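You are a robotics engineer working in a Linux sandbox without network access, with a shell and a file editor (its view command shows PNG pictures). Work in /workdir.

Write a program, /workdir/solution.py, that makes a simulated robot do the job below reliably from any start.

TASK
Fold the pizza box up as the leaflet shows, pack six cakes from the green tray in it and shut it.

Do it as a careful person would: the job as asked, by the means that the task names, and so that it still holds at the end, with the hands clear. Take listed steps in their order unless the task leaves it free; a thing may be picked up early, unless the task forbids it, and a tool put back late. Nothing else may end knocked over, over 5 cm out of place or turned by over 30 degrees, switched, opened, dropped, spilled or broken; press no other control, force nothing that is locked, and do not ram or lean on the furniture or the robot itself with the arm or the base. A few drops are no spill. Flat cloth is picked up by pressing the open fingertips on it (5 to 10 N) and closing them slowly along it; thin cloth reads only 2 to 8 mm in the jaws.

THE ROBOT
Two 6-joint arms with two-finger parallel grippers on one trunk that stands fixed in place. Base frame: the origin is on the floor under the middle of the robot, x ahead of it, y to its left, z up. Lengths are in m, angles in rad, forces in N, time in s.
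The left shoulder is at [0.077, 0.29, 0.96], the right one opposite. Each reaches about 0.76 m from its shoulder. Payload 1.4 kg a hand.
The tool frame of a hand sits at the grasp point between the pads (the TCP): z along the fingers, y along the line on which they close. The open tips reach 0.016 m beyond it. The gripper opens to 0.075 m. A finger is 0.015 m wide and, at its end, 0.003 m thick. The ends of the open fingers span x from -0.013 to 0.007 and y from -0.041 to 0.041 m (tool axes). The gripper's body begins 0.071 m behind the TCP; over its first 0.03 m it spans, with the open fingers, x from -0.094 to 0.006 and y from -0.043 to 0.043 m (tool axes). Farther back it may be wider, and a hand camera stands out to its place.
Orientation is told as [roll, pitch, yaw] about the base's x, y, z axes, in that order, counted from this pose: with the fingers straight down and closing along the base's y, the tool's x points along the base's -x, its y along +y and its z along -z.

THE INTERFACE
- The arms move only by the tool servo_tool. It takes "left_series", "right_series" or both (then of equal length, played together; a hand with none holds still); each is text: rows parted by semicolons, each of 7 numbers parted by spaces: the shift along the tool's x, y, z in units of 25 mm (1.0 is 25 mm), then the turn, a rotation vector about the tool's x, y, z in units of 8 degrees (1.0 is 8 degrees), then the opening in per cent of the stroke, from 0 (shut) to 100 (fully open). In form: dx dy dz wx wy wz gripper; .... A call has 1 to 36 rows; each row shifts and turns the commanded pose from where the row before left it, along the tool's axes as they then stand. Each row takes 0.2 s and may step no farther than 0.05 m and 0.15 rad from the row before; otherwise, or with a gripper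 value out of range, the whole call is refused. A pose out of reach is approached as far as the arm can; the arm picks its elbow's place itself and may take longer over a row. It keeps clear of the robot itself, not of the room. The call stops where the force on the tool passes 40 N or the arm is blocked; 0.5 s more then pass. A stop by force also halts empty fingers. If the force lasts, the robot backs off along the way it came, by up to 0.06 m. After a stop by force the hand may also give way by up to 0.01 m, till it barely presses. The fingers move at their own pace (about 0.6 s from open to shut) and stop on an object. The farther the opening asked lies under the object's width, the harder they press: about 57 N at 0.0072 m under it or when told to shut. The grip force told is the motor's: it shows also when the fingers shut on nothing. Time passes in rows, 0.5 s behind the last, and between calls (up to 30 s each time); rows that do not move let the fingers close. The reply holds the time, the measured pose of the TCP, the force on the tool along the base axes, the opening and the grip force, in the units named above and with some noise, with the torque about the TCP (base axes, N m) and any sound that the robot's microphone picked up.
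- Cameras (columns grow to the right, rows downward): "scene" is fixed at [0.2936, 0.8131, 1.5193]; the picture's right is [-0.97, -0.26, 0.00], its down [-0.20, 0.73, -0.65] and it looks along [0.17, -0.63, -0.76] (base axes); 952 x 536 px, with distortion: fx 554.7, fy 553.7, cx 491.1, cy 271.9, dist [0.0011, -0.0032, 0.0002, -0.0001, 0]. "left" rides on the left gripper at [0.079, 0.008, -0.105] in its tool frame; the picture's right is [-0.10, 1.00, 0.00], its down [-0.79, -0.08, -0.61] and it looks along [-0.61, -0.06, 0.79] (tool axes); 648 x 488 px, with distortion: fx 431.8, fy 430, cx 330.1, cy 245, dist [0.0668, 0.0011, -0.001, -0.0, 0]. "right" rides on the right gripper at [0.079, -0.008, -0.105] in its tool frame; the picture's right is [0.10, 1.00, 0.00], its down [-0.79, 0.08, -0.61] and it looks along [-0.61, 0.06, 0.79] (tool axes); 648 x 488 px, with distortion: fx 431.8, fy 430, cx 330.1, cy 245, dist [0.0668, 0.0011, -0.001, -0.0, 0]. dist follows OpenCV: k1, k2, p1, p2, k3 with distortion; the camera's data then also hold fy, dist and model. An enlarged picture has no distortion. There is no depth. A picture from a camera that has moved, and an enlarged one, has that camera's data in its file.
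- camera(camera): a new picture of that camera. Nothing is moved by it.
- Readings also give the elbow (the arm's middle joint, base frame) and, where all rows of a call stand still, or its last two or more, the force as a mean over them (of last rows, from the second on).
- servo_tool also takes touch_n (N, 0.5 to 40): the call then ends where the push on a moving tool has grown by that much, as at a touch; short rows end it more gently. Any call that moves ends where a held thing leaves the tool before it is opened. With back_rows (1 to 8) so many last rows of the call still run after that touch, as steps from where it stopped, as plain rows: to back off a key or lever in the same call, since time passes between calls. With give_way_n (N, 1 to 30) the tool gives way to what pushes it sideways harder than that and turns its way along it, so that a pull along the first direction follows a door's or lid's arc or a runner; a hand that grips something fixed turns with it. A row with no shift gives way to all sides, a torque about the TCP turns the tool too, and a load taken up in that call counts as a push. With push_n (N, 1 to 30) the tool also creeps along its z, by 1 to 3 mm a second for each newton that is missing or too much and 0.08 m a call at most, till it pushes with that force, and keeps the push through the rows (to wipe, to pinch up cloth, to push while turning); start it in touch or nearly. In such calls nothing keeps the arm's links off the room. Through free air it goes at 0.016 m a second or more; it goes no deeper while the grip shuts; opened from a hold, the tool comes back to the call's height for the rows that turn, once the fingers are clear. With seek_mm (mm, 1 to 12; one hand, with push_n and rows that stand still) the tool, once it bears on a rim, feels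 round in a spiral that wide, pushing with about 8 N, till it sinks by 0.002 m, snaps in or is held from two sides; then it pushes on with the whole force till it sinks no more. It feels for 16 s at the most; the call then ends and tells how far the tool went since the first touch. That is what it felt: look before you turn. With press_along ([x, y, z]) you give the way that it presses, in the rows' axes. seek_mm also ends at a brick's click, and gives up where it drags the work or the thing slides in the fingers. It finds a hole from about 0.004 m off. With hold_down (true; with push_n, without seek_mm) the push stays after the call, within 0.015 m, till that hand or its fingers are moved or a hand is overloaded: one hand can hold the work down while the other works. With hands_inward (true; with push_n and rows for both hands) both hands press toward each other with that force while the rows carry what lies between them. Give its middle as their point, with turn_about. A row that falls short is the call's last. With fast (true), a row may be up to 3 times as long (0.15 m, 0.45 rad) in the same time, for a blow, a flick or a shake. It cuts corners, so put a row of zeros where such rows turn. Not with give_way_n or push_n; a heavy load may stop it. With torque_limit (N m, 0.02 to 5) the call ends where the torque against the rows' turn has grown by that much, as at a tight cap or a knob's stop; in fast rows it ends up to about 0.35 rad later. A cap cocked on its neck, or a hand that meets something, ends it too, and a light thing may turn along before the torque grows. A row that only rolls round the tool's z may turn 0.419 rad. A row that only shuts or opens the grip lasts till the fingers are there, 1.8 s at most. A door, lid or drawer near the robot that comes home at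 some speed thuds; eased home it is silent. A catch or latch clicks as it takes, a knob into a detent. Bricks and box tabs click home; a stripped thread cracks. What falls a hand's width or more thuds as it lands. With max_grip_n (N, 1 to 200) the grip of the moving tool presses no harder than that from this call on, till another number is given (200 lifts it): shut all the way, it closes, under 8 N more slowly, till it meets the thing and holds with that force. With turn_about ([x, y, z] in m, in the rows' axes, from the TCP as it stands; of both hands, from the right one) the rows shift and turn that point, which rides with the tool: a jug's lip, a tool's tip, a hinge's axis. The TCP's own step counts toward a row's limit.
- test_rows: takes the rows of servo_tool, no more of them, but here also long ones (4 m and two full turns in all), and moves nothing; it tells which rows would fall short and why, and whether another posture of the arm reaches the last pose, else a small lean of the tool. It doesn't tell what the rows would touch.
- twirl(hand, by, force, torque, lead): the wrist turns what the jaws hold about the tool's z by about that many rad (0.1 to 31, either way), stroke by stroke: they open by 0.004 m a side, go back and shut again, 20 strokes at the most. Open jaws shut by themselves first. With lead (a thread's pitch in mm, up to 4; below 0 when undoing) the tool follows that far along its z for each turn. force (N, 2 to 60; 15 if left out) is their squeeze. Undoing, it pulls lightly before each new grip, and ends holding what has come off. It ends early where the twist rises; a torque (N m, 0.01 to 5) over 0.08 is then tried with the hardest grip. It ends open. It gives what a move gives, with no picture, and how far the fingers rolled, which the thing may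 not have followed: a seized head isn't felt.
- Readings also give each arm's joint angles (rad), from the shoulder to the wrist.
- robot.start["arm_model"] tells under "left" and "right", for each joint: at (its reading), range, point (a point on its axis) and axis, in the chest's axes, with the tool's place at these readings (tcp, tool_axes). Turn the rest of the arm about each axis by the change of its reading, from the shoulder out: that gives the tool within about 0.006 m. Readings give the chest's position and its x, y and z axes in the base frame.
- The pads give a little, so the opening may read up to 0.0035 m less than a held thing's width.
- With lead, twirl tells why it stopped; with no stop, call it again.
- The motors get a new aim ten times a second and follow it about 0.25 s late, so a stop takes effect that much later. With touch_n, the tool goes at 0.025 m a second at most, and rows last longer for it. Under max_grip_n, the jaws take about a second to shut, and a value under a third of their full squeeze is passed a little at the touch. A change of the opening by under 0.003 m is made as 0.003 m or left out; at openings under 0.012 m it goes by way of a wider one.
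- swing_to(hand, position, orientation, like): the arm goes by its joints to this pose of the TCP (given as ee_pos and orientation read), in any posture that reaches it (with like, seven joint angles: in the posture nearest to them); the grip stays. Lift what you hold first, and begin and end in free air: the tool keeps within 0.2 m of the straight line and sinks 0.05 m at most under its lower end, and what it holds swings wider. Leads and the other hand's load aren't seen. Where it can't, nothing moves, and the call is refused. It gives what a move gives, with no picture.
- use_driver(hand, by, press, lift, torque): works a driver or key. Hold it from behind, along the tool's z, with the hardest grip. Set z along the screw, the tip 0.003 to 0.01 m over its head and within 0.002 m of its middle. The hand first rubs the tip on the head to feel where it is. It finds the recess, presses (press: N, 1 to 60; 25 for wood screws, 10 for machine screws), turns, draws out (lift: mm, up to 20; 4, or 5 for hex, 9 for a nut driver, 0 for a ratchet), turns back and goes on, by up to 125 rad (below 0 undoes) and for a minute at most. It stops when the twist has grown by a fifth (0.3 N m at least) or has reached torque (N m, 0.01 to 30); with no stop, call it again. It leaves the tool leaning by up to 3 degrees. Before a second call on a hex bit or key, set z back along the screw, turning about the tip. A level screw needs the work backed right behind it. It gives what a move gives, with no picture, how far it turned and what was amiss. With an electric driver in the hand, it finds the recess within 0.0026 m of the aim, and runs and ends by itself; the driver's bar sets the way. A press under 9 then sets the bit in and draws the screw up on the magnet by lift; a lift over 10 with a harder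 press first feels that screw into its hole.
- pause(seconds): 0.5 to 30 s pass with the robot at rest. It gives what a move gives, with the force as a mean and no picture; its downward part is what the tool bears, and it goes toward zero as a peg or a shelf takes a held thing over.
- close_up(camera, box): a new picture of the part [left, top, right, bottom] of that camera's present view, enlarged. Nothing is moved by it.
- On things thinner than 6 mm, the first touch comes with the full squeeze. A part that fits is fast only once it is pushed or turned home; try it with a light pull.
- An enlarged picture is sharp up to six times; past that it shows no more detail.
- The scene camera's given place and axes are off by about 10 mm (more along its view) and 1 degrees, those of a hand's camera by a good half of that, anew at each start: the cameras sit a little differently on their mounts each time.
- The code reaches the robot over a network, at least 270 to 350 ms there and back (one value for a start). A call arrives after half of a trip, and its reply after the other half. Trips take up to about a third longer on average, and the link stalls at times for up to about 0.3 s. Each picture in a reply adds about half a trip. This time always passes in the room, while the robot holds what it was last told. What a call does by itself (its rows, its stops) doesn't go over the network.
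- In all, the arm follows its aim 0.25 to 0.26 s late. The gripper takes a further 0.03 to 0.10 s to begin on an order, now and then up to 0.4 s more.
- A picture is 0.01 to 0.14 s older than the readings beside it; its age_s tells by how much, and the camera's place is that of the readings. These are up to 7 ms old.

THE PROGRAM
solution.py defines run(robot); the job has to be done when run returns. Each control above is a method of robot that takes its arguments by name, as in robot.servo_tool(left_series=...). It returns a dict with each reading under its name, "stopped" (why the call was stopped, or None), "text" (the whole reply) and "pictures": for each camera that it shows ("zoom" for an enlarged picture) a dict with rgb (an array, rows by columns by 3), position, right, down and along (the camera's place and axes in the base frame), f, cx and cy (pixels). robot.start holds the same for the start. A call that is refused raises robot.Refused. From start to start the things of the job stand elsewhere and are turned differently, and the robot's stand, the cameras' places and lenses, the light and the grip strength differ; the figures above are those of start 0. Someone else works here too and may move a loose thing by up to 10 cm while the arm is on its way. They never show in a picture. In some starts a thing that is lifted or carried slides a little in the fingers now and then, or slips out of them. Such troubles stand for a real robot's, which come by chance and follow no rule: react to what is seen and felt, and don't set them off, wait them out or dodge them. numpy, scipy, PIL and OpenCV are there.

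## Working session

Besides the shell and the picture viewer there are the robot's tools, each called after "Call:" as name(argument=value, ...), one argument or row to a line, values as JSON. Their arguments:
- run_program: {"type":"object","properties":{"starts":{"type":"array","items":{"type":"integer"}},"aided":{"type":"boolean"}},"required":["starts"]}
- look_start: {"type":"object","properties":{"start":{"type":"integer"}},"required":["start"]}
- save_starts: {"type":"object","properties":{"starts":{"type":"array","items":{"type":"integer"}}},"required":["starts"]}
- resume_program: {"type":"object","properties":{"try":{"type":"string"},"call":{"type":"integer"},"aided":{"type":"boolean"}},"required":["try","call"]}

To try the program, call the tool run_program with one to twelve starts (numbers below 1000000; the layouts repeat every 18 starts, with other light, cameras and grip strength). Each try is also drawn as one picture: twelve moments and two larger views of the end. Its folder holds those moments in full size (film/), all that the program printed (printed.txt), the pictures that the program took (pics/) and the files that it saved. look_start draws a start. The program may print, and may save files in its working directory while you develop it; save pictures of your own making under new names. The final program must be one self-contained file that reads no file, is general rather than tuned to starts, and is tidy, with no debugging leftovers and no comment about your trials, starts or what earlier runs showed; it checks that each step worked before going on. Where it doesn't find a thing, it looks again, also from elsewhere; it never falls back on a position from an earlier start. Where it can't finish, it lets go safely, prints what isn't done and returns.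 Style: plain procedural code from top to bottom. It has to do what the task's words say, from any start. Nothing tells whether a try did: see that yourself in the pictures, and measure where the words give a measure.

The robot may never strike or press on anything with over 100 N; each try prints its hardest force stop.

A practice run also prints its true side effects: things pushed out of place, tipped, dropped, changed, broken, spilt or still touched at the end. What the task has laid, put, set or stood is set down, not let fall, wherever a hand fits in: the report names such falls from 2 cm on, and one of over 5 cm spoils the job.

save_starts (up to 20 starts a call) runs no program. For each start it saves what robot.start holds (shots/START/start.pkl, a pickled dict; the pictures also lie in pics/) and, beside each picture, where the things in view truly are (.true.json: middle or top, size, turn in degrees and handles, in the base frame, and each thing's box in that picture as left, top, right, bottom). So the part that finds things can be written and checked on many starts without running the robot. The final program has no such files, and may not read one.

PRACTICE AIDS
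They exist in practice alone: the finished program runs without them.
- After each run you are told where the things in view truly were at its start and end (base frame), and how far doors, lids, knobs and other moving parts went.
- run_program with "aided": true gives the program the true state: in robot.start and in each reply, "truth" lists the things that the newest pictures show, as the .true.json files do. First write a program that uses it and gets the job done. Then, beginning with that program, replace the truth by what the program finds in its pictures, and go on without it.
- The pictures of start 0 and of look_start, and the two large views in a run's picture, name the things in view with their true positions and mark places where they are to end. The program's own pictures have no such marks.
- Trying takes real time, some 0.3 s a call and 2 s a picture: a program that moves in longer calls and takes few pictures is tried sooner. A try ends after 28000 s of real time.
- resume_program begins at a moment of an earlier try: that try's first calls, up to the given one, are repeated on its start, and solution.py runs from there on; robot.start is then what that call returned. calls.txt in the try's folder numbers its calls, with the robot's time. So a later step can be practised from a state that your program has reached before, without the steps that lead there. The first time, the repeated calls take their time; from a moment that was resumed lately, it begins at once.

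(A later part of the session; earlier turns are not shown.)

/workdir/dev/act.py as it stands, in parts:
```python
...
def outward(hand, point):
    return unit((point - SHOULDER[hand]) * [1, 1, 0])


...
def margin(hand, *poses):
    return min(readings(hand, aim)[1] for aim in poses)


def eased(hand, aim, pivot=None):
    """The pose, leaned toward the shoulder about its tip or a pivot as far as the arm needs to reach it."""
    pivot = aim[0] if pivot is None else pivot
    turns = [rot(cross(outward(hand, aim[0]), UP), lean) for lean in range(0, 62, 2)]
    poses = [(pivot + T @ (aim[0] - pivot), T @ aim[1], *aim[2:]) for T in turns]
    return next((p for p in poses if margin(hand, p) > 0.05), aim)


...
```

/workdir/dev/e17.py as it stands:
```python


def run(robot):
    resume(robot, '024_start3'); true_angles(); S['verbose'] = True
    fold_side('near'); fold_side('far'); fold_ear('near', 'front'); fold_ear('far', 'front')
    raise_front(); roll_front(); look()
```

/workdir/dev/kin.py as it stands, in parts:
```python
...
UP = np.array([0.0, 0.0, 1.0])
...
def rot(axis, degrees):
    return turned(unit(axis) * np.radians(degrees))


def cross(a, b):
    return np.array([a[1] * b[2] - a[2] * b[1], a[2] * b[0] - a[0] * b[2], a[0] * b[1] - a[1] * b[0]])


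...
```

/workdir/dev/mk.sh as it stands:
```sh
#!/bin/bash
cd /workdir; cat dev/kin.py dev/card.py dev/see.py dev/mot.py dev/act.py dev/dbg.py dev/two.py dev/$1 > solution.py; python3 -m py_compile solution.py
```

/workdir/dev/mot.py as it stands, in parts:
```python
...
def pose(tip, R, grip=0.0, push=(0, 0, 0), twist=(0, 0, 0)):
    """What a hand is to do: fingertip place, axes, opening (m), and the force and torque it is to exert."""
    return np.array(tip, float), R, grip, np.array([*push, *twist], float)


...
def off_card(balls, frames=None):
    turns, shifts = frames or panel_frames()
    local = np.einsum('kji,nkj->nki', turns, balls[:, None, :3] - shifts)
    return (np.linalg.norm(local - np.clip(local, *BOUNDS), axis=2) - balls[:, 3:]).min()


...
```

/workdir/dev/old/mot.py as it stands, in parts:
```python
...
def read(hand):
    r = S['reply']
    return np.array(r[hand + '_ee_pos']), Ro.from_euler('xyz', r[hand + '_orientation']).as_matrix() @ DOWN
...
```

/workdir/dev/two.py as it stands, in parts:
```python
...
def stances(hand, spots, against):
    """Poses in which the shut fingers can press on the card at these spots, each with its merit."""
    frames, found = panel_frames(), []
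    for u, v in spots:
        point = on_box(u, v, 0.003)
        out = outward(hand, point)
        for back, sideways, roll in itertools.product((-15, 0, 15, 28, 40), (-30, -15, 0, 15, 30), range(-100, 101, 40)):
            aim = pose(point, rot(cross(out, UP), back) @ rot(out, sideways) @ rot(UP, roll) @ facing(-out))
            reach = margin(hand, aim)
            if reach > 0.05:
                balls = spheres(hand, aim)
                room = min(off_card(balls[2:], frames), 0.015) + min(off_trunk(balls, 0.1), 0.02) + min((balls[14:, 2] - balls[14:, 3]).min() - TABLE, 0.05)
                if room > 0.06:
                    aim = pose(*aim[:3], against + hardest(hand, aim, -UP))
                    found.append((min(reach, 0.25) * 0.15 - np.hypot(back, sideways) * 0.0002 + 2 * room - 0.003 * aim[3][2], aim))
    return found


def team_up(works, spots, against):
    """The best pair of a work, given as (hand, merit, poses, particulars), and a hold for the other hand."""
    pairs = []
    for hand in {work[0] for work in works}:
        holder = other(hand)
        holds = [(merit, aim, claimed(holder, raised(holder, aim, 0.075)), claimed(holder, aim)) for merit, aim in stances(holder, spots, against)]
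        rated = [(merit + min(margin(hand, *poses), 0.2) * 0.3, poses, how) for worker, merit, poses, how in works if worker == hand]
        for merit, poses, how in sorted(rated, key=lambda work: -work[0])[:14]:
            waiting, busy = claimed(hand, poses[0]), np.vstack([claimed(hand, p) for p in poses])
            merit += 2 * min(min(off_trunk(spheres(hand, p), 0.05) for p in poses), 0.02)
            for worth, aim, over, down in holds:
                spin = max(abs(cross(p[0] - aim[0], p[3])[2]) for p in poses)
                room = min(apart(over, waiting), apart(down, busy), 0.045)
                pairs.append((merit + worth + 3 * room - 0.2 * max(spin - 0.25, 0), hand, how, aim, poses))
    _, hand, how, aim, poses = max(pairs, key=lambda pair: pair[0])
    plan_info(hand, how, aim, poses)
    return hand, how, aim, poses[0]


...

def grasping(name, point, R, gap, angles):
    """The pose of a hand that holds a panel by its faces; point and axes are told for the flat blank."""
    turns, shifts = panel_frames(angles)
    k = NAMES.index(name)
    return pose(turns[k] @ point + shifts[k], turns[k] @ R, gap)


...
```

```bash
cd /workdir && cat dev/see.py dev/mock.py dev/plan.py dev/e18.py dev/ov.py dev/sheet.py dev/lg.py; ls runs
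```

```text
ARM_DOUBT = np.array([0.025, 0.015, 0.015, 0.04, 0.05, 0.08, 0.012, 0.012, 0.012, 0.005, 0.005, 0.005, 0.012, 0.012, 0.012])
SCENE_DOUBT = np.array([0.01, 0.01, 0.02, 0.018, 0.018, 0.018])
WOBBLE = np.array([0.001, 0.001, 0.001, 0.005, 0.005, 0.005])
BOX_DOUBT = np.array([0.05, 0.05, 0.3])
CUBE = np.array([(x, y, z) for x in (-1, 1) for y in (-1, 1) for z in (-1, 1)])
FINGER = np.array([(0.006, -0.001, 0.001), (0.006, 0.004, 0.001), (-0.012, 0.004, 0.001), (-0.012, -0.001, 0.001), (0.008, -0.003, -0.076),
                   (0.008, 0.027, -0.076), (-0.085, -0.003, -0.072), (-0.085, 0.02, -0.072), (0.008, 0.027, -0.065)])
FINGER_ENDS = np.array([(0.005, -0.0395, 0.0), (0.005, 0.0395, 0.0)])
FINGER_OUTLINES = [[(-50, 62), (-38, 48), (-6, 2), (0, 0), (6, 2), (12, 24), (13, 64)], [(-4, 66), (-8, 24), (-6, 3), (0, 0), (7, 3), (45, 51), (60, 64)]]


def read_pose(reply, hand):
    R = Rotation.from_euler('xyz', reply[hand + '_orientation']).as_matrix() @ DOWN
    return np.array(reply[hand + '_ee_pos']) + R @ TIP, R


def true_pose(hand, tip, R):
    tip, R = chain(hand, joints(hand, tip, R)[0] + X[hand][:6])[:2]
    return tip + X[hand][6:9], R


def blot(view, points):
    hull = cv2.convexHull(np.clip(project(view, points), -9999, 9999).astype(np.int32))
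    cv2.fillPoly(view['open'], [hull], 0)
    cv2.polylines(view['open'], [hull], True, 0, 16)


def view_of(name, picture, reply):
    """A picture with what is needed to place its camera, an image in which card is brighter than table, and a mask of the robot."""
    view = dict(picture, name=name, axes=np.array([picture['right'], picture['down'], picture['along']], float).T)
    view['logs'] = np.log(cv2.GaussianBlur(np.asarray(picture['rgb'], np.float32), (0, 0), 1.0) + 5)
    view['cardness'] = view['logs'] @ np.float32([-0.5, 1.0, 0.5])
    view['open'] = np.zeros(view['cardness'].shape, np.float32)
    view['open'][4:-4, 4:-4] = 1
    if name in HANDS:
        view['tool'] = read_pose(reply, name)
        view['open'][410:] = 0
    for hand in [name] if name in HANDS else HANDS:
        tip, R = true_pose(hand, *read_pose(reply, hand))
        for sign in (-1, 1):
            blot(view, tip + ((FINGER + [0, reply[hand + '_grip_width'] / 2, 0]) * [1, sign, 1]) @ R.T)
        if name == 'scene':
            blot(view, tip + (CUBE * [0.1, 0.075, 0.04] + [0, 0, -0.125]) @ R.T)
            points = [*chain(hand, joints(hand, tip, R)[0])[2][1:5], tip + R @ [-0.044, 0, -0.12]]
                blot(view, np.vstack([a + CUBE * 0.037, b + CUBE * 0.037]))
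    return view


def lens(view):
    """Place and axes of a view's camera under the present estimates."""
    position, axes = np.array(view['position'], float), view['axes']
    seat = X[view['name']][-6:] + X['wobble']
    position, axes = position + axes @ seat[:3], axes @ turned(seat[3:])
    if view['name'] in HANDS:
        tip, R = true_pose(view['name'], *view['tool'])
        change = R @ view['tool'][1].T
        position, axes = tip + change @ (position - view['tool'][0]), change @ axes
    return position, axes


def project(view, points):
    position, axes = lens(view)
    q = (points - position) @ axes
    xy = q[..., :2] / np.maximum(q[..., 2:], 0.01)
    k = view.get('dist', (0, 0))
    r2 = np.minimum((xy ** 2).sum(-1, keepdims=True), 2.0)
    return xy * (1 + k[0] * r2 + k[1] * r2 ** 2) * [view['f'], view.get('fy', view['f'])] + [view['cx'], view['cy']]


def sample(image, pixels):
    flat = np.clip(pixels, -9999, 9999).reshape(-1, pixels.shape[-2], 2).astype(np.float32)
    return cv2.remap(image, flat, None, cv2.INTER_LINEAR, borderMode=cv2.BORDER_REPLICATE).reshape(pixels.shape[:-1] + image.shape[2:])


def visible_rim(view, panels=NAMES):
    """The rim points of these panels, on the face turned to the camera, that no other panel hides."""
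    eye = lens(view)[0]
    turns, shifts = panel_frames()
    eyes = np.einsum('nji,nj->ni', turns, eye - shifts)
    keep = np.isin(RIM_PANEL, [NAMES.index(name) for name in panels])
    points, inward, panel = RIM[keep].copy(), RIM_INWARD[keep], RIM_PANEL[keep]
    points[:, 2] += np.sign(eyes[panel, 2] - HALF_CARD) * HALF_CARD
    world = placed(points, panel)
    seen = np.ones(len(points), bool)
    for k, name in enumerate(NAMES):
        local = (world - shifts[k]) @ turns[k]
        part = (HALF_CARD - local[:, 2]) / (eyes[k, 2] - local[:, 2] + 1e-9)
        seen &= ~((panel != k) & (part > 0) & (part < 1) & inside(PANELS[name][1], local + part[:, None] * (eyes[k] - local)))
    points, inward, panel, world = points[seen], inward[seen], panel[seen], world[seen]
    pixels = project(view, world)
    tangent = project(view, placed(points + np.cross(inward, UP) * 0.001, panel)) - pixels
    normal = tangent[:, ::-1] * [-1, 1] / (np.linalg.norm(tangent, axis=1, keepdims=True) + 1e-9)
    normal *= np.sign(((project(view, placed(points + inward * 0.001, panel)) - pixels) * normal).sum(1, keepdims=True))
    return points, panel, pixels, normal


def edge_strength(view, pixels, normal, width=1.5):
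    """How clearly the picture steps up to card along the normal at these pixels, from 0 to 1."""
    along = normal[..., ::-1] * [-2, 2]
    step = sum(sample(view['cardness'], pixels + normal * width + k * along) - sample(view['cardness'], pixels - normal * width + k * along)
               for k in (-1, 0, 1)) / 3
    step = np.maximum(step, 0)
    return step / (step + 0.15) * sample(view['open'], pixels)


def match(view, reach):
    """Pairs the visible rim points with the picture's edges within reach (pixels)."""
    points, panel, pixels, normal = visible_rim(view)
    if not len(points):
        return view, points, panel, pixels, normal, 0
    offsets = np.arange(-reach, reach + 0.1, 0.5)
    strength = edge_strength(view, pixels[:, None] + normal[:, None] * offsets[:, None], normal[:, None])
    best = (strength * np.exp(-0.5 * (offsets / reach) ** 2 * (reach > 4))).argmax(1)
    good = (strength[np.arange(len(best)), best] > 0.28) & (best > 0) & (best < len(offsets) - 1)
    expected = sample(view['open'], pixels[None]).sum()
    return view, points[good], panel[good], (pixels + normal * offsets[best][:, None])[good], normal[good], expected


def misfit(pairs):
    return np.concatenate([[]] + [((project(view, placed(points, panel)) - pixels) * normal).sum(1) for view, points, panel, pixels, normal, _ in pairs])


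def solve(pairs, priors, scale=1.5, also=list):
    """Adjusts the estimates named in priors (name: (expected value, doubt)) to the paired points."""
    centre, doubt = (np.concatenate([np.broadcast_to(prior[k], X[name].shape) for name, prior in priors.items()]) for k in (0, 1))
    ends = np.cumsum([len(X[name]) for name in priors])[:-1]

    def residual(x):
        X.update(zip(priors, np.split(centre + x * doubt, ends)))
        error = misfit(pairs) / scale
        return np.concatenate([0.5 * np.sign(error) * np.sqrt(np.log1p(error ** 2)), x, also()])

    residual(least_squares(residual, (np.concatenate([X[name] for name in priors]) - centre) / doubt, max_nfev=12, xtol=1e-4).x)


def refine(views, doubts, reaches=(12, 7, 4, 3)):
    priors = {name: (X[name].copy(), doubt) for name, doubt in doubts.items()}
    for reach in reaches:
        solve([match(view, reach) for view in views], priors, max(1.2, reach / 3))


def support(view):
    """How many rim points lie on edges of the picture, and what part of those in view that is."""
    pairs = match(view, 3)
    count = (np.abs(misfit([pairs])) < 2).sum()
    return count, count / max(pairs[-1], 1)


def search_box(view, shift, turn, step):
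    """Puts the box where its rim fits the picture best, within this shift and turn."""
    points, panel, _, normal = visible_rim(view)
    pick = slice(None, None, 2)
    centre = box_frame()[0]
    world = placed(points, panel)[pick] - centre
    blur = np.clip(0.4 * step * view['f'] / np.linalg.norm(lens(view)[0] - centre), 1.5, 8)
    soft = cv2.GaussianBlur(view['cardness'], (0, 0), blur)
    slope = np.dstack(np.gradient(soft)[::-1]) * (2.5 * blur * view['open'][..., None])
    slope = (slope / (np.linalg.norm(slope, axis=2, keepdims=True) + 0.15)).astype(np.float32)
    steps = np.arange(-round(shift / step), round(shift / step) + 1) * step
    shifts = np.stack(np.meshgrid(steps, steps, [0.0]), -1).reshape(-1, 3)
    best = -1
    for angle in np.arange(-round(turn / step / 4), round(turn / step / 4) + 1) * step * 4:
        base = centre + world @ turned(UP * angle).T
        direction = normal[pick] @ turned(UP * angle)[:2, :2]
        score = np.maximum((sample(slope, project(view, base + shifts[:, None])) * direction).sum(-1), -0.1).sum(1)
        if score.max() > best:
            best, change = score.max(), [*shifts[score.argmax()][:2], angle]
    X['box'] = X['box'] + change


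def finger_pixels(hand, views):
    """Where the ends of the open fingers are in that hand's pictures."""
    slopes = [np.sqrt(sum((d ** 2).sum(2) for d in np.gradient(view['logs'], axis=(0, 1)))) for view in views]
    edges = sum(slope / (slope + 0.05) for slope in slopes).astype(np.float32)
    tip, R = true_pose(hand, *views[0]['tool'])
    sign = 1 if hand == 'left' else -1
    found = []
    for outline, (x, y) in zip(FINGER_OUTLINES[::sign], project(views[0], tip + FINGER_ENDS @ R.T).astype(int)):
        pattern = cv2.polylines(np.zeros((141, 141), np.float32), [np.int32(np.multiply(outline, [sign, 1]) + 70)], False, 1, 2)
        score = cv2.filter2D(edges, -1, pattern - cv2.GaussianBlur(pattern, (0, 0), 3))[y - 60:y + 61, x - 60:x + 61]
        found.append(np.add(cv2.minMaxLoc(score)[3], [x - 60, y - 60]))
    return np.array(found)


def calibrate(hand, replies, scene):
    """Finds the arm's errors from its pictures of its fingers and the box; returns the part of the rim points that agree."""
    views = [view_of(hand, reply['pictures'][hand], reply) for reply in replies]
    ends = finger_pixels(hand, views)

    def fingers():
        tip, R = true_pose(hand, *views[0]['tool'])
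        return (project(views[0], tip + FINGER_ENDS @ R.T) - ends).ravel() / 1.5

    priors = {hand: (0, ARM_DOUBT)}
    solve([], priors, also=fingers)
    views = [view_of(hand, reply['pictures'][hand], reply) for reply in replies]
    pairs = [match(scene, 3)] if scene else []
    if scene:
        priors.update(box=(X['box'].copy(), BOX_DOUBT), scene=(0, SCENE_DOUBT))
    for view in views:
        box = X['box']
        search_box(view, 0.04, 0.16, 0.005)
        refine([view], {'box': BOX_DOUBT, 'wobble': WOBBLE * 8}, (16, 10, 6, 3))
        if support(view)[1] > 0.6:
            pairs.append(match(view, 3))
        X['box'], X['wobble'] = box, np.zeros(6)
        for scale in (20, 3):
            solve(pairs, priors, scale, fingers)
    solve(pairs[:bool(scene)] + [match(view, 5) for view in views], priors, also=fingers)
    return np.mean([support(view)[1] for view in views])
"""dry run: perfect arms, the box is drawn where the program believes it is"""
import sys,pickle,os,numpy as np,cv2
from scipy.spatial.transform import Rotation as Ro
os.chdir('/tmp'); G={'__name__':'sol'}; exec(compile(open('/workdir/solution.py').read(),'solution.py','exec'),G)
class Robot:
    class Refused(Exception): pass
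    def __init__(s,k):
        s.start=pickle.load(open(f'/workdir/shots/{k}/start.pkl','rb')); s.start.pop('truth',None); s.r={k:v for k,v in s.start.items() if k!='pictures'}; s.r.update(text='',stopped=None); s.t=0; s.n=0; s.pics=0
    def servo_tool(s,**k):
        s.n+=1
        for h in G['HANDS']:
            if h+'_series' in k:
                tip,R=G['read_pose'](s.r,h); p=tip-R@G['TIP']; rows=k[h+'_series'].split(';'); assert len(rows)<=36
                for row in rows:
                    x=np.array(row.split(),float); assert np.isfinite(x).all(); p=p+R@x[:3]*.025; R=R@G['turned'](np.radians(x[3:6]*8))
                s.r=dict(s.r,**{h+'_ee_pos':list(p),h+'_orientation':list(Ro.from_matrix(R@G['DOWN'].T).as_euler('xyz')),h+'_grip_width':x[6]*.00075})
        s.t+=len(rows)*.2+.9; s.r['time']=s.t; return dict(s.r,pictures={})
    def draw(s,c,name):
        im=np.zeros_like(c['rgb']); im[:]=(120,80,50); v=G['view_of'](name,dict(c,rgb=im),s.r); eye=G['lens'](v)[0]
        P=[G['placed'](o,np.full(len(o),k)) for k,(_,o) in enumerate(G['PANELS'].values())]
        for p in sorted(P,key=lambda p:-np.linalg.norm(p.mean(0)-eye)+10*p[:,2].mean()):
            n=G['unit'](np.cross(p[1]-p[0],p[-1]-p[0])); cv2.fillPoly(im,[np.clip(G['project'](v,p),-9999,9999).round().astype(np.int32)],tuple(float(a*(.75+.25*abs(n[2]))) for a in (200,170,120)))
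        if name!='scene':
            tip,R=G['read_pose'](s.r,name)
            for o,q in zip(G['FINGER_OUTLINES'][::1 if name=='left' else -1],G['project'](dict(v,name='scene'),tip+G['FINGER_ENDS']@R.T)): cv2.fillPoly(im,[np.int32(np.multiply(o,[1 if name=='left' else -1,1])+q)],(30,30,30))
        s.pics+=1; s.t+=.6; return dict(c,rgb=im)
    def camera(s,camera):
        c=dict(s.start['pictures'][camera])
        if camera!='scene':
            t0,R0=G['read_pose'](s.start,camera); t,R=G['read_pose'](s.r,camera); C=R@R0.T
            c['position']=t+C@(np.array(c['position'])-t0)
            for k in ('right','down','along'): c[k]=C@c[k]
        return dict(text='',stopped=None,pictures={camera:s.draw(c,camera)})
    def close_up(s,camera,box):
        c=dict(s.start['pictures'][camera]); k=952/(box[2]-box[0]); c.update(f=c['f']*k,fy=c['f']*k,cx=(c['cx']-box[0])*k,cy=(c['cy']-box[1])*k,dist=(0,0))
        return dict(text='',stopped=None,pictures={'zoom':s.draw(c,camera)})
    def pause(s,seconds): s.t+=seconds; return dict(s.r,pictures={})
G['dump']=lambda:None; G['MOCK']=True; G['show']=G['info']=lambda t='',*a:print('-',t)
real_measured=G['measured']; G['measured']=lambda h: G['S']['aim',h][:2] if ('aim',h) in G['S'] and np.abs(G['S']['aim',h][3]).max()>0 else real_measured(h)
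r=Robot(int(sys.argv[1]) if len(sys.argv)>1 else 3)
def fake(robot,run):
    D=pickle.load(open('/workdir/runs/%s/log.pkl'%run,'rb')); T=float([l.split()[1] for l in open('/workdir/runs/%s/calls.txt'%run) if l.split()[0]==sys.argv[2]][0])
    rr=min(D['LOG'],key=lambda l:abs(l[0]['time']-T))[0]; robot.start=dict(rr,pictures=robot.start['pictures']) ; s0=robot.start; robot.r=dict(rr,text='',stopped=None); robot.t=T; real(robot,run); robot.start=pickle.load(open(f'/workdir/shots/{sys.argv[1]}/start.pkl','rb'))
if len(sys.argv)>2: real=G['resume']; G['resume']=fake
G['run'](r); print('mock: time %.0f calls %d pics %d'%(r.t,r.n,r.pics))
"""planning-only dry run over box poses: python3 dev/plan.py 'x,y,yaw;...' 'code'"""
import sys,os
args=sys.argv[1:]; sys.argv=['m','3']
src=open('/workdir/dev/mock.py').read(); exec(src[:src.index("G['run'](r)")])
G['show']=G['info']=lambda *a:None
for p in args[0].split(';'):
    x,y,a=map(float,p.split(',')); r=Robot(3); X=G['X']
    for n in X: X[n]=np.zeros_like(X[n])
    G['begin'](r); X['box']=np.array([x,y,np.radians(a)]); print('==',p)
    try: exec(args[1],G)
    except G['Trouble'] as e: print('TROUBLE',e)
    print('   t=%.0f'%r.t)


def run(robot):
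    resume(robot, '036_start3'); true_angles(); S['verbose'] = True
    hand = 'left'; plane = section('far side', -0.015, 1, -6)
    plane = plane[0] + UP * -0.001, *plane[1:]
    info('now', hand, plane)
    def at(angle, force, radius):
        a = np.radians(angle)
        return finger(plane, radius * np.cos(a) + HALF_CARD * np.sin(a), HALF_CARD + radius * np.sin(a) - HALF_CARD * np.cos(a), force * np.sin(a), -force * np.cos(a), 0.03)
    for angle, force in ((145, 9), (150, 12), (155, 15)):
        go(hand, at(angle, force, 0.042), wait=2); info('press %d' % force, hand, plane)
        go(hand, at(125, 3, 0.04), at(100, 0, 0.037), finger(plane, 0.02, 0.04, gap=0.045), step=0.02, wait=1); info('rest', hand, plane)
        go(hand, at(100, 1, 0.037), at(125, 4, 0.04), step=0.02)
"""offline helpers: pictures of a run with the logged state"""
import sys,pickle,glob,json
exec(open('/workdir/solution.py').read())
def pictures(run):
    run=sorted(glob.glob('/workdir/runs/%s*'%run))[-1]; D=pickle.load(open(run+'/log.pkl','rb'))
    F=[f for f in sorted(glob.glob(run+'/pics/*.png'),key=lambda f:int(f.split('/')[-1].split('_')[0])) if not f.split('/')[-1].startswith('000')]
    F=F[-len(D['PICS']):]; out=[]
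    for f,(name,r,St,Xs) in zip(F,D['PICS']):
        c={k:np.array(v) if isinstance(v,list) else v for k,v in json.load(open(f.replace('.png','.json'))).items()}; c['rgb']=cv2.imread(f)[:,:,::-1].copy()
        out.append((name,dict(r,pictures={name:c}),St,Xs,f))
    return out
def overlay(view,label='',W=500,fit=True):
    im=np.ascontiguousarray(view['rgb'][:,:,::-1]).copy(); im=np.clip(im*np.clip(130/np.median(im),0.8,2.5),0,255).astype(np.uint8); im[view['open']==0]=im[view['open']==0]*0.75
    _,_,px,n=visible_rim(view)
    s=edge_strength(view,px[None],n[None])[0]
    for p,k in zip(px,s):
        if abs(p).max()<3000: cv2.circle(im,(int(p[0]*8),int(p[1]*8)),12,(0,255,0) if k>0.28 else (0,0,255),-1,cv2.LINE_AA,3)
    im=cv2.resize(im,(W,W*im.shape[0]//im.shape[1]),interpolation=cv2.INTER_AREA); cv2.putText(im,label,(5,18),0,.55,(255,255,0),2); return im
def sheet(I,cols=3):
    H=max(i.shape[0] for i in I); I=[cv2.copyMakeBorder(i,0,H-i.shape[0],0,0,0) for i in I]
    while len(I)%cols: I.append(I[0]*0)
    cv2.imwrite('/tmp/a.png',np.vstack([np.hstack(I[k:k+cols]) for k in range(0,len(I),cols)]))
import cv2,numpy as np,glob,sys
run=sorted(glob.glob('/workdir/runs/%s*'%(sys.argv[1] if sys.argv[1]!='l' else '')))[-1]
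pat=sys.argv[2] if len(sys.argv)>2 else 'zoom'
F=[f for f in sorted(glob.glob(run+'/pics/*.png'),key=lambda f:int(f.split('/')[-1].split('_')[0])) if any(p in f.split('/')[-1] for p in pat.split(','))]
if len(sys.argv)>3: F=eval('F['+sys.argv[3]+']') if ':' in sys.argv[3] else [F[int(i)] for i in sys.argv[3].split(',')]
cols=int(sys.argv[4]) if len(sys.argv)>4 else 3
W=int(sys.argv[5]) if len(sys.argv)>5 else 1500//cols
I=[]
for f in F:
    im=cv2.imread(f); im=cv2.resize(im,(W,int(im.shape[0]*W/im.shape[1])),interpolation=cv2.INTER_AREA)
    cv2.putText(im,f.split('/')[-1][:-4],(5,18),0,.55,(0,0,255),2); I.append(im)
H=max(i.shape[0] for i in I); I=[cv2.copyMakeBorder(i,0,H-i.shape[0],0,0,0) for i in I]
while len(I)%cols: I.append(I[0]*0)
cv2.imwrite('/tmp/a.png',np.vstack([np.hstack(I[k:k+cols]) for k in range(0,len(I),cols)])); print(run,len(F))
import sys,pickle,glob
exec(open('/workdir/solution.py').read())
run=sorted(glob.glob('/workdir/runs/%s*'%sys.argv[1]))[-1]; D=pickle.load(open(run+'/log.pkl','rb')); t0,t1=float(sys.argv[2]),float(sys.argv[3])
for r,St,Xs in D['LOG']:
    if t0<=r['time']<=t1:
        S.update(St); X.update(Xs); S['reply']=r; show(str(r['stopped'] or '')[:30],sys.argv[4].split(','))
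002_start13
003_start13
004_start3
005_start3
006_start3
007_start3
008_start3
009_start3
010_start3
011_start3
012_start13
013_start10
013_start3
013_start5
014_start10
014_start3
015_start3
016_start3
017_start3
018_start3
019_start3
020_start3
021_start3
022_start3
023_start3
024_start3
025_start3
026_start3
027_start3
028_start3
029_start3
030_start3
031_start3
032_start3
033_start3
034_start3
035_start3
036_start3
037_start3
038_start3
```

View /workdir/start0/pics/000_scene.png

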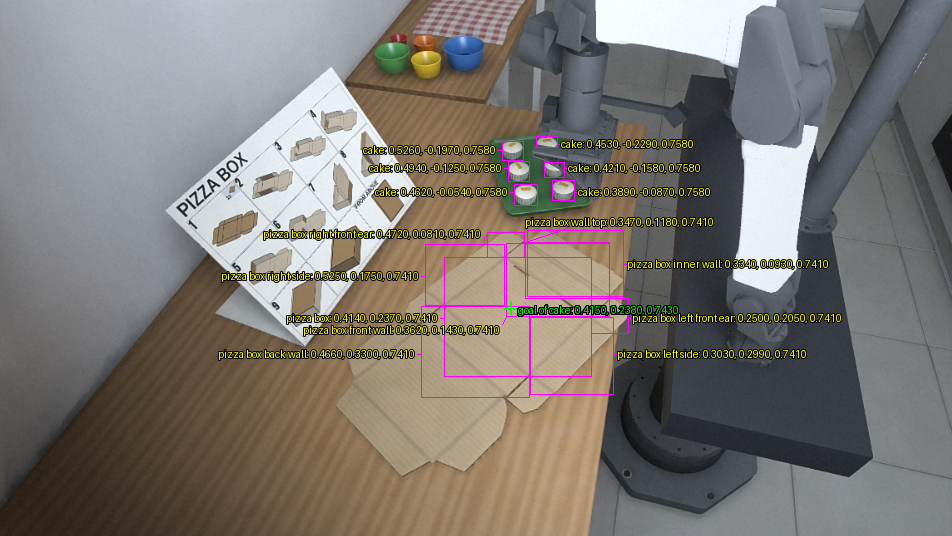

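```bash
cd /workdir && python3 - <<'E'
import re
s=open('dev/two.py').read()
s=s.replace("""                if room > 0.06:""","""                if room > 0.06 and off_card(balls[2:], frames) > 0.004:""")
s=s.replace("""rated = [(merit + min(margin(hand, *poses), 0.2) * 0.3, poses, how)""","""rated = [(merit + np.interp(margin(hand, *poses), [-1, 0.04, 0.2], [-2, 0.012, 0.06]), poses, how)""")
s=s.replace('''def grasping(name, point, R, gap, angles):''','''def grasping(hand, name, point, R, gap, angles):''')
s=s.replace('''    return pose(turns[k] @ point + shifts[k], turns[k] @ R, gap)''','''    return eased(hand, pose(turns[k] @ point + shifts[k], turns[k] @ R, gap), limit=10)''')
s=s.replace("grasping(name,","grasping(hand, name,")
open('dev/two.py','w').write(s)
s=open('dev/act.py').read()
s=s.replace("def eased(hand, aim, pivot=None):","def eased(hand, aim, pivot=None, limit=60):")
s=s.replace('''    turns = [rot(cross(outward(hand, aim[0]), UP), lean) for lean in range(0, 62, 2)]
    poses = [(pivot + T @ (aim[0] - pivot), T @ aim[1], *aim[2:]) for T in turns]
''','''    turns = (rot(cross(outward(hand, aim[0]), UP), lean) for lean in range(0, limit + 1, 2))
    poses = ((pivot + T @ (aim[0] - pivot), T @ aim[1], *aim[2:]) for T in turns)
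''')
open('dev/act.py','w').write(s)
E
sh dev/mk.sh e17.py && time python3 dev/mock.py 3 46 | grep -v '^-'
```

```text
resumed 128.9 128.9
plan right [-0.045, -1.0, -30.0] m0.30 | hold [ 55 -35] lean30 m0.40 apart45 card11 F-18
plan left [-0.015, 1.0, -12.0] m0.30 | hold [-55 -35] lean28 m0.43 apart38 card9 F-12
plan left [0.0, 0.0] m0.58 | hold [  30 -170] lean40 m0.25 apart70 card13 F-15
plan left [0.0, 0.0] m0.05 | hold [ -70 -170] lean0 m0.41 apart47 card20 F-18
plan right [-0.02, 1.0, 36.0] m0.21 | hold [-15  25] lean21 m0.91 apart46 card15 F-18
plan right [-0.03, 1.0, 30.0] m0.23 | hold [-50  40] lean15 m0.97 apart49 card17 F-18
mock: time 364 calls 84 pics 0
real	0m9.920s
user	0m9.989s
sys	0m0.076s
```

Call:
resume_program(
  try="024_start3",
  call=47,
  aided=true,
)

```text
start 3: the program crashed; ended at 301 s after 69 calls; force stops 0; side effects: cake box inner is still touched; picture: runs/039_start3/film.png
truly, at the start (base frame, m): pizza box middle [0.435, 0.186, 0.741], turned 6.0 degrees; cake middle [0.452, -0.251, 0.758], turned -1.0 degrees; pizza box inside top [0.435, 0.188, 0.743], turned 6.0 degrees; cake middle [0.454, -0.173, 0.758], turned -1.0 degrees; cake middle [0.376, -0.093, 0.758], turned -1.0 degrees; cake middle [0.374, -0.171, 0.758], turned -1.0 degrees; cake middle [0.372, -0.249, 0.758], turned -1.0 degrees; cake middle [0.456, -0.095, 0.758], turned -1.0 degrees; green tray middle [0.414, -0.172, 0.747], turned -1.0 degrees; pizza box left front ear middle [0.32, 0.066, 0.741], turned to -0.0 degrees (shut 90.0, open 0.0); pizza box left side middle [0.308, 0.173, 0.741], turned to 0.0 degrees (shut 90.0, open 0.0); pizza box front wall middle [0.446, 0.08, 0.741], turned to -0.0 degrees (shut 90.0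, open 0.0); pizza box wall top middle [0.449, 0.051, 0.741], turned to -0.0 degrees (shut 90.0, open 0.0); pizza box left back ear middle [0.297, 0.279, 0.741], turned to 0.0 degrees (shut 90.0, open 0.0); pizza box inner wall middle [0.452, 0.023, 0.741], turned to -0.0 degrees (shut 90.0, open 0.0); pizza box back wall middle [0.424, 0.293, 0.741], turned to -0.0 degrees (shut 90.0, open 0.0)
truly, at the end (base frame, m): pizza box middle [0.416, 0.241, 0.742], turned 11.0 degrees; cake middle [0.452, -0.251, 0.758], turned -1.0 degrees; pizza box inside top [0.416, 0.242, 0.743], turned 11.0 degrees; cake middle [0.454, -0.173, 0.758], turned -1.0 degrees; cake middle [0.376, -0.093, 0.758], turned -1.0 degrees; cake middle [0.374, -0.171, 0.758], turned -1.0 degrees; cake middle [0.372, -0.249, 0.758], turned -1.0 degrees; cake middle [0.456, -0.095, 0.758], turned -1.0 degrees; pizza box inner wall middle [0.449, 0.079, 0.741], turned to 0.0 degrees (shut 90.0, open 0.0); pizza box wall top middle [0.443, 0.107, 0.741], turned to -0.0 degrees (shut 90.0, open 0.0); pizza box front wall middle [0.437, 0.135, 0.741], turned to -0.0 degrees (shut 90.0, open 0.0); pizza box right front ear middle [0.545, 0.157, 0.766], turned to -5.4 degrees (shut 90.0, open 0.0); pizza box left front ear middle [0.313, 0.11, 0.742], turned to 0.1 degrees (shut 90.0, open 0.0); pizza box left lid wing middle [0.26, 0.426, 0.742], turned to 0.1 degrees (shut 90.0, open 0.0); pizza box left back ear middle [0.271, 0.32, 0.742], turned to 0.3 degrees (shut 90.0, open 0.0); pizza box right side middle [0.521, 0.262, 0.767], turned to 78.4 degrees (shut 90.0, open 0.0)
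truly, parts that move: pizza box left front ear turns from 90 (shut) to 0 (open) degrees: -0 at the start, -0 to 0.2 on the way, 0.1 at the end; pizza box left side turns from 90 (shut) to 0 (open) degrees: 0 at the start, 0 to 0.4 on the way, 0.1 at the end; pizza box front wall turns from 90 (shut) to 0 (open) degrees: -0 at the start, -0 to 0.1 on the way, -0 at the end; pizza box wall top turns from 90 (shut) to 0 (open) degrees: -0 at the start, -0 to -0 on the way, -0 at the end; pizza box left back ear turns from 90 (shut) to 0 (open) degrees: 0 at the start, 0 to 0.3 on the way, 0.3 at the end; pizza box inner wall turns from 90 (shut) to 0 (open) degrees: -0 at the start, -0 to -0 on the way, 0 at the end; pizza box back wall turns from 90 (shut) to 0 (open) degrees: -0 at the start, -0 to -0 on the way, 0 at the end; pizza box left lid wing turns from 90 (shut) to 0 (open) degrees: 0.1 at the start, 0.1 to 0.1 on the way, 0.1 at the end
7 box 422,236,8/0 
carried [37 28] F[8 0] t=242 box 415,240,11/0 FS=34
again [62  2] F[0 0] t=245 FS=12
reached 146 F15 [-38  25] F[6 9] t=252 FS=143 FFE=-18 FBE=-18
far True t=258 box 416,241,11/0 FS=78 FFE=-5 FBE=-5
plan left [0.0, -12.0] m-0.80 | hold [  30 -170] lean15 m0.39 apart58 card17 F-14
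  tight route left -5
  >> left hand out of reach, approached as far as the arm can: row 17 (row 17: joint 4 at its end (1 is at the shoulder); short by 0.006 m and 0.035 rad)
look [-4.5 -5.2 -0.4] [0.43 0.92] t=289 
  >> left hand out of reach, approached as far as the arm can: row 11 (row 11: the arm would meet the robot's body; short by 0.005 m and 0.017 rad)
  >> left hand out of reach, approached as far as the arm can: row 1 (row 1: the arm would meet the robot's body; short by 0.029 m and 0.105 rad)
grip t=299  | [-154  172  162] d[0 0 0] r[0 0 0] F[0 1 1] g32
  >> left hand out of reach, approached as far as the arm can: row 1 (row 1: the arm would meet the robot's body; short by 0.029 m and 0.105 rad)
Traceback (most recent call last):
  File "solution.py", line 988, in run
    fold_side('near'); fold_side('far'); fold_ear('near', 'front'); fold_ear('far', 'front')
                                         ~~~~~~~~^^^^^^^^^^^^^^^^^
  File "solution.py", line 939, in fold_ear
    bend_tab(['left'], '%s %s ear' % (where, end), np.array([u * 0.127, v * 0.116, HALF_CARD]), np.array([-u, 0.0, 0.0]), 148, spots)
    ~~~~~~~~^^^^^^^^^^^^^^^^^^^^^^^^^^^^^^^^^^^^^^^^^^^^^^^^^^^^^^^^^^^^^^^^^^^^^^^^^^^^^^^^^^^^^^^^^^^^^^^^^^^^^^^^^^^^^^^^^^^^^^^^^
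  File "solution.py", line 929, in bend_tab
    go(hand, *(grasping(hand, name, spot, R, 0, {name: a}) for a in np.linspace(now + max(ahead, 0), peak, 20)), turn=0.14, wait=2); show('peak', [hand])
    ~~^^^^^^^^^^^^^^^^^^^^^^^^^^^^^^^^^^^^^^^^^^^^^^^^^^^^^^^^^^^^^^^^^^^^^^^^^^^^^^^^^^^^^^^^^^^^^^^^^^^^^^^^^^^^^^^^^^^^^^^^^^^^^
  File "solution.py", line 448, in go
    return play({hand: through(hand, poses, step, turn) + [poses[-1]] * wait}, **options)
  File "solution.py", line 438, in play
    log()
    ~~~^^
  File "solution.py", line 632, in log
    if S['short'] > 3: raise SystemError('too many short rows')
                       ^^^^^^^^^^^^^^^^^^^^^^^^^^^^^^^^^^^^^^^^
SystemError: too many short rows
```

```bash
cd /workdir && head -22 runs/039_start3/printed.txt; cat runs/039_start3/calls.txt | cut -c1-100 | sed -n '48,75p'
```

```text
resumed 128.9 129.3
  >> taken
plan right [-0.045, -1.0, -30.0] m0.30 | hold [ 55 -35] lean30 m0.40 apart45 card11 F-18
look [-3.8 -7.3 -0.2] [0.9  0.34] t=142 box 417,234,7/0 
table [64  0] F[2 7] t=152 box 416,234,7/0 
edge [50  0] F[14  4] t=154 
carried [-17  33] F[-2  0] t=160 box 417,233,7/0 
near False t=164 
plan right [-0.045, -1.0, -30.0] m0.32 | hold [ 55 -35] lean30 m0.39 apart45 card11 F-18
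look [-4.  -7.4 -0.3] [0.9  0.35] t=168 
table [63  0] F[-1  9] t=178 
edge [49  0] F[13  2] t=180 
carried [-20  36] F[0 0] t=186 
near False t=190 
plan right [-0.045, -1.0, -30.0] m0.33 | hold [ 55 -35] lean30 m0.39 apart45 card11 F-18
look [-3.6 -8.4 -0.2] [0.83 0.36] t=194 
table [63  0] F[-1  9] t=204 
edge [50  0] F[14  2] t=206 
carried [-16  34] F[0 0] t=212 box 417,232,7/0 
near False t=216 
plan left [-0.015, 1.0, 0.0] m0.22 | hold [-55 -35] lean40 m0.84 apart50 card13 F-10
look [-2.2 -1.3 -0.1] [0.82 0.47] t=226 
48 134.8 s servo_tool
49 138.1 s servo_tool
50 142.0 s servo_tool
51 142.4 s camera
52 142.9 s camera
53 143.5 s close_up
54 145.0 s servo_tool
55 148.2 s servo_tool
56 149.7 s servo_tool
57 151.7 s servo_tool
58 154.2 s servo_tool
59 159.5 s servo_tool
60 161.3 s servo_tool
61 164.3 s servo_tool
62 167.1 s servo_tool
63 168.3 s servo_tool
64 168.6 s camera
65 169.2 s camera
66 169.8 s close_up
67 171.3 s servo_tool
68 174.4 s servo_tool
69 175.8 s servo_tool
70 177.9 s servo_tool
71 180.4 s servo_tool
72 185.7 s servo_tool
73 187.6 s servo_tool
74 190.4 s servo_tool
75 193.3 s servo_tool
```

```bash
cd /workdir && for r in 033 034 035 036 037; do echo == $r; grep -v '^  File\|^    \|Traceback' runs/${r}_start3/printed.txt | cut -c1-130 | head -24; done
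```

```text
== 033
resumed 128.9 129.3
  >> taken
N 5 L 6 -24 dig 0 | s 46.5 z 4.1 A0.2: 2.4/0.9 4.9/3.8 8.0/0.7 OFF
N 5 L 6 -24 dig 13 | dug 1.4 s 46.4 z 4.3 A0.0: 3.8/2.7 5.3/4.2 12.4/0.7 OFF
N 5 L 4 -24 dig 13 | dug 1.1 s 46.4 z 3.7 A0.6: 2.0/0.8 3.1/2.3 5.9/5.4 7.5/7.1 19.6/0.2 OFF
N 5 L 10 -24 dig 13 | dug 2.1 s 46.4 z 4.6 A0.0: 3.1/1.7 5.7/4.3 18.3/0.8 OFF
N 5 L 6 -24 dig 0 | s 46.3 z 4.1 A0.6: 2.9/1.9 5.2/4.6 | set 0.0 s 46.7 z 3.9 A0.0: 2.4/0.8 2.3/0.9 3.8/2.3 5.8/4.4 8.1/0.6 OFF
N 5 L 4 -24 dig 0 | s 46.5 z 3.8 A0.6: 4.6/4.8 | set 0.6 s 46.4 z 3.6 A0.6: 2.6/1.8 3.3/2.6 4.0/2.9 6.2/5.5 8.7/7.8 18.3/0.1 OFF
N 5 L 12 -24 dig 0 | s 46.5 z 4.8 A-0.0: 4.4/2.9 | set 0.3 s 46.6 z 4.3 A0.3: 2.2/0.9 3.8/2.3 5.9/3.8 17.5/0.9 OFF
N 5 L 6 -24 dig 13 | dug 1.5 s 46.0 z 4.2 A0.7: 2.8/2.0 5.4/5.1 | set 1.3 dug 1.3 s 46.2 z 4.0 A1.2: 2.6/2.3 2.4/2.4 2.8/2.5 4.2/3
end t=322 box [0.417, 0.233] 8.0/0 
== 034
resumed 128.9 129.3
  >> taken
hold right [-50. -40.   3.] [ 0.98  1.    1.32  0.3   0.27 -1.07] apart 50 margin 0.52
   [47. -2.] F 12.1 0.6 NS 0.4 FS 0.3 tilt 0
   [46.  1.] F 12.6 -1.7 NS 0.4 FS 2.7 tilt 0
   [45.  8.] F 12.7 -2.1 NS 0.4 FS 10.4 tilt 0
   [44. 11.] F 12.1 -1.5 NS 0.4 FS 14.1 tilt 0
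   [43. 14.] F 12.2 -2.6 NS 0.4 FS 17.3 tilt 0
   [40. 22.] F 13.8 -0.8 NS 0.4 FS 27.1 tilt 0
   [36. 28.] F 11.7 0.2 NS 0.4 FS 36.0 tilt 0
   [32. 34.] F 9.9 0.9 NS 0.4 FS 44.5 tilt 0
   [27. 38.] F 8.1 1.5 NS 0.4 FS 51.7 tilt 0
   [67. 41.] F -0.3 0.2 NS 0.4 FS 22.6 tilt 0
look [411.  232.9   7.9] 0.95 t=177 box [0.415, 0.237] 8.0/0 FS=23
== 035
resumed 128.9 129.3
  >> taken
plan right [-0.045, -1.0, -30.0] m0.34 | hold [ 60 -30] lean15 m0.33 apart52 card18
look [-4.3 -5.1 -0.3] [np.float64(0.88), np.float64(0.44)] t=144 box [0.417, 0.234] 7.0/0 
table [64  0] F[1 8] t=154 box [0.417, 0.234] 7.0/0 
edge [49  0] F[13  4] t=156 box [0.416, 0.234] 7.0/0 
  >> right hand out of reach, approached as far as the arm can: row 7 (row 7: the arm would meet the other arm; short by 0.004 m a
SystemError: stopped
== 036
resumed 128.9 129.3
  >> taken
plan right [-0.045, -1.0, -30.0] m0.34 | hold [ 55 -35] lean30 m0.40 apart43 card11 F-18
look [-4.3 -7.6 -0.2] [0.91 0.35] t=142 box [0.417, 0.234] 7.0/0 
table [63  0] F[1 7] t=152 box [0.416, 0.234] 7.0/0 
edge [49  0] F[11  2] t=154 box [0.416, 0.234] 7.0/0 
carried [-16  31] F[2 1] t=160 box [0.417, 0.233] 7.0/0 
near False t=164 box [0.417, 0.233] 7.0/0 
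plan right [-0.045, -1.0, -24.0] m0.19 | hold [ 55 -35] lean40 m0.93 apart42 card13 F-18
look [-4.3 -4.9 -0.2] [0.9  0.47] t=170 box [0.417, 0.233] 7.0/0 
table [63  0] F[ 0 10] t=180 box [0.416, 0.233] 7.0/0 
edge [50  0] F[14  1] t=182 box [0.416, 0.233] 7.0/0 
carried [-18  37] F[2 0] t=188 box [0.417, 0.233] 7.0/0 NS=2
near False t=192 box [0.417, 0.233] 7.0/0 NS=2
plan right [-0.045, -1.0, -30.0] m0.34 | hold [ 55 -35] lean40 m0.93 apart42 card13 F-18
look [-5.1 -5.6 -0.2] [0.93 0.35] t=197 box [0.417, 0.233] 7.0/0 NS=2
table [65  0] F[-1  9] t=206 box [0.416, 0.233] 7.0/0 NS=2
edge [49  0] F[12  4] t=209 box [0.416, 0.233] 7.0/0 NS=2
carried [44 24] F[9 0] t=214 box [0.417, 0.233] 7.0/0 NS=29
again [64  2] F[0 0] t=216 box [0.417, 0.233] 7.0/0 NS=10
reached 138 [-31  31] F[5 5] t=222 box [0.417, 0.233] 7.0/0 NS=136 NFE=-2 NBE=-2
reached 140 [-31  30] F[6 4] t=224 box [0.417, 0.233] 7.0/0 NS=137 NFE=-5 NBE=-5
reached 140 [-32  30] F[2 5] t=225 box [0.417, 0.233] 7.0/0 NS=138 NFE=-7 NBE=-7
near True t=232 box [0.417, 0.233] 7.0/0 NFE=-1 NS=78 NBE=-1
== 037
resumed 357.2 357.2
plan right [-0.02, 1.0, 36.0] m0.21 | hold [-15  25] lean21 m0.91 apart48 card15 F-18
look [-6.2 -7.2  0.7] [0.69 0.17] t=368 box [0.416, 0.236] 8.0/0 IW=1 NFE=78 FW=-1 NS=76 NBE=-1 FS=75 FFE=73 FBE=-1
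table [119   0] F[-1  8] t=378 box [0.417, 0.236] 8.0/0 IW=1 NFE=78 NS=76 NBE=-1 FS=75 FFE=73 FBE=-1
edge [104   0] F[8 4] t=380 box [0.417, 0.236] 8.0/0 NFE=78 NS=76 NBE=-1 FS=75 FFE=73 FBE=-1
carried [45 72] F[1 0] t=385 box [0.417, 0.236] 8.0/0 NFE=78 NS=76 FW=2 WT=-1 NBE=-1 IW=-1 FS=75 FFE=73 FBE=-1
front False t=390 box [0.417, 0.236] 8.0/0 NFE=78 NS=76 WT=-1 FW=2 IW=-1 NBE=-1 FS=75 FFE=73 FBE=-1
plan right [-0.02, 1.0, 36.0] m0.24 | hold [-15  25] lean21 m0.89 apart48 card15 F-18
look [-7.6 -7.3  0.4] [0.68 0.23] t=394 box [0.417, 0.236] 8.0/0 IW=-1 WT=-1 NFE=78 NS=76 FW=2 NBE=-1 FS=75 FFE=73 FBE=-1
table [117   0] F[-1  8] t=404 box [0.417, 0.236] 8.0/0 IW=-1 WT=-1 FW=2 NS=76 NFE=78 NBE=-1 FS=75 FFE=73 FBE=-1
edge [105   0] F[10  4] t=406 box [0.417, 0.236] 8.0/0 IW=-1 WT=-1 FW=1 NFE=78 NS=76 NBE=-1 FS=75 FFE=73 FBE=-1
carried [78 67] F[5 1] t=412 box [0.417, 0.236] 8.0/0 IW=11 WT=12 NFE=78 FW=31 NS=76 NBE=-1 FS=75 FFE=73 FBE=-1
again [115  15] F[0 1] t=414 box [0.417, 0.236] 8.0/0 FW=9 NFE=78 NS=76 NBE=-1 FS=75 FFE=73 FBE=-1
reached 96 [-8 98] F[ 4 -1] t=420 box [0.417, 0.236] 8.0/0 IW=6 WT=7 NS=74 NFE=90 FW=90 NBE=-1 FS=71 FFE=91 FBE=-1
front True t=427 box [0.417, 0.235] 8.0/0 IW=1 WT=1 NS=74 NFE=78 FW=44 NBE=-1 FS=71 FFE=73 FBE=-1
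plan right [-0.03, 1.0, 30.0] m0.25 | hold [ 0 40] lean15 m0.86 apart51 card17 F-18
look [-7.6 -6.5  0.1] [0.69 0.31] t=434 box [0.417, 0.235] 8.0/0 IW=1 WT=1 NS=74 FS=71 NBE=-1 FBE=-1 NFE=78 FW=44 FFE=73
behind [99 55] F[0 1] t=442 box [0.417, 0.235] 8.0/0 IW=1 WT=1 NS=74 FW=44 FS=71 NFE=78 NBE=-1 FBE=-1 FFE=73
roll 25 [48 82] F[3 1] t=443 box [0.417, 0.235] 8.0/0 IW=2 WT=2 NFE=80 FW=63 NS=73 FS=70 NBE=-1 FBE=-1 FFE=78
roll 24 [ 2 94] F[2 0] t=445 box [0.417, 0.235] 8.0/0 IW=3 WT=4 NFE=89 FW=89 NS=73 FS=70 NBE=-1 FBE=-1 FFE=89
roll 33 [-30 102] F[4 2] t=447 box [0.417, 0.235] 8.0/0 IW=12 WT=14 NFE=113 FW=96 NS=72 FS=70 NBE=-1 FBE=-1 FFE=108
roll 46 [-48  90] F[5 3] t=448 box [0.417, 0.235] 8.0/0 IW=14 WT=31 NFE=117 FW=98 NS=70 FS=69 NBE=-1 FBE=-1 FFE=114
roll 52 [-55  77] F[3 6] t=450 box [0.417, 0.235] 8.0/0 IW=15 WT=42 NFE=122 FW=98 NS=70 FS=70 NBE=-1 FBE=-1 FFE=122
roll 44 [-55  68] F[5 9] t=452 box [0.417, 0.235] 8.0/0 IW=16 WT=49 NFE=129 FW=99 NS=73 FS=72 NBE=-1 FBE=-1 FFE=130
```

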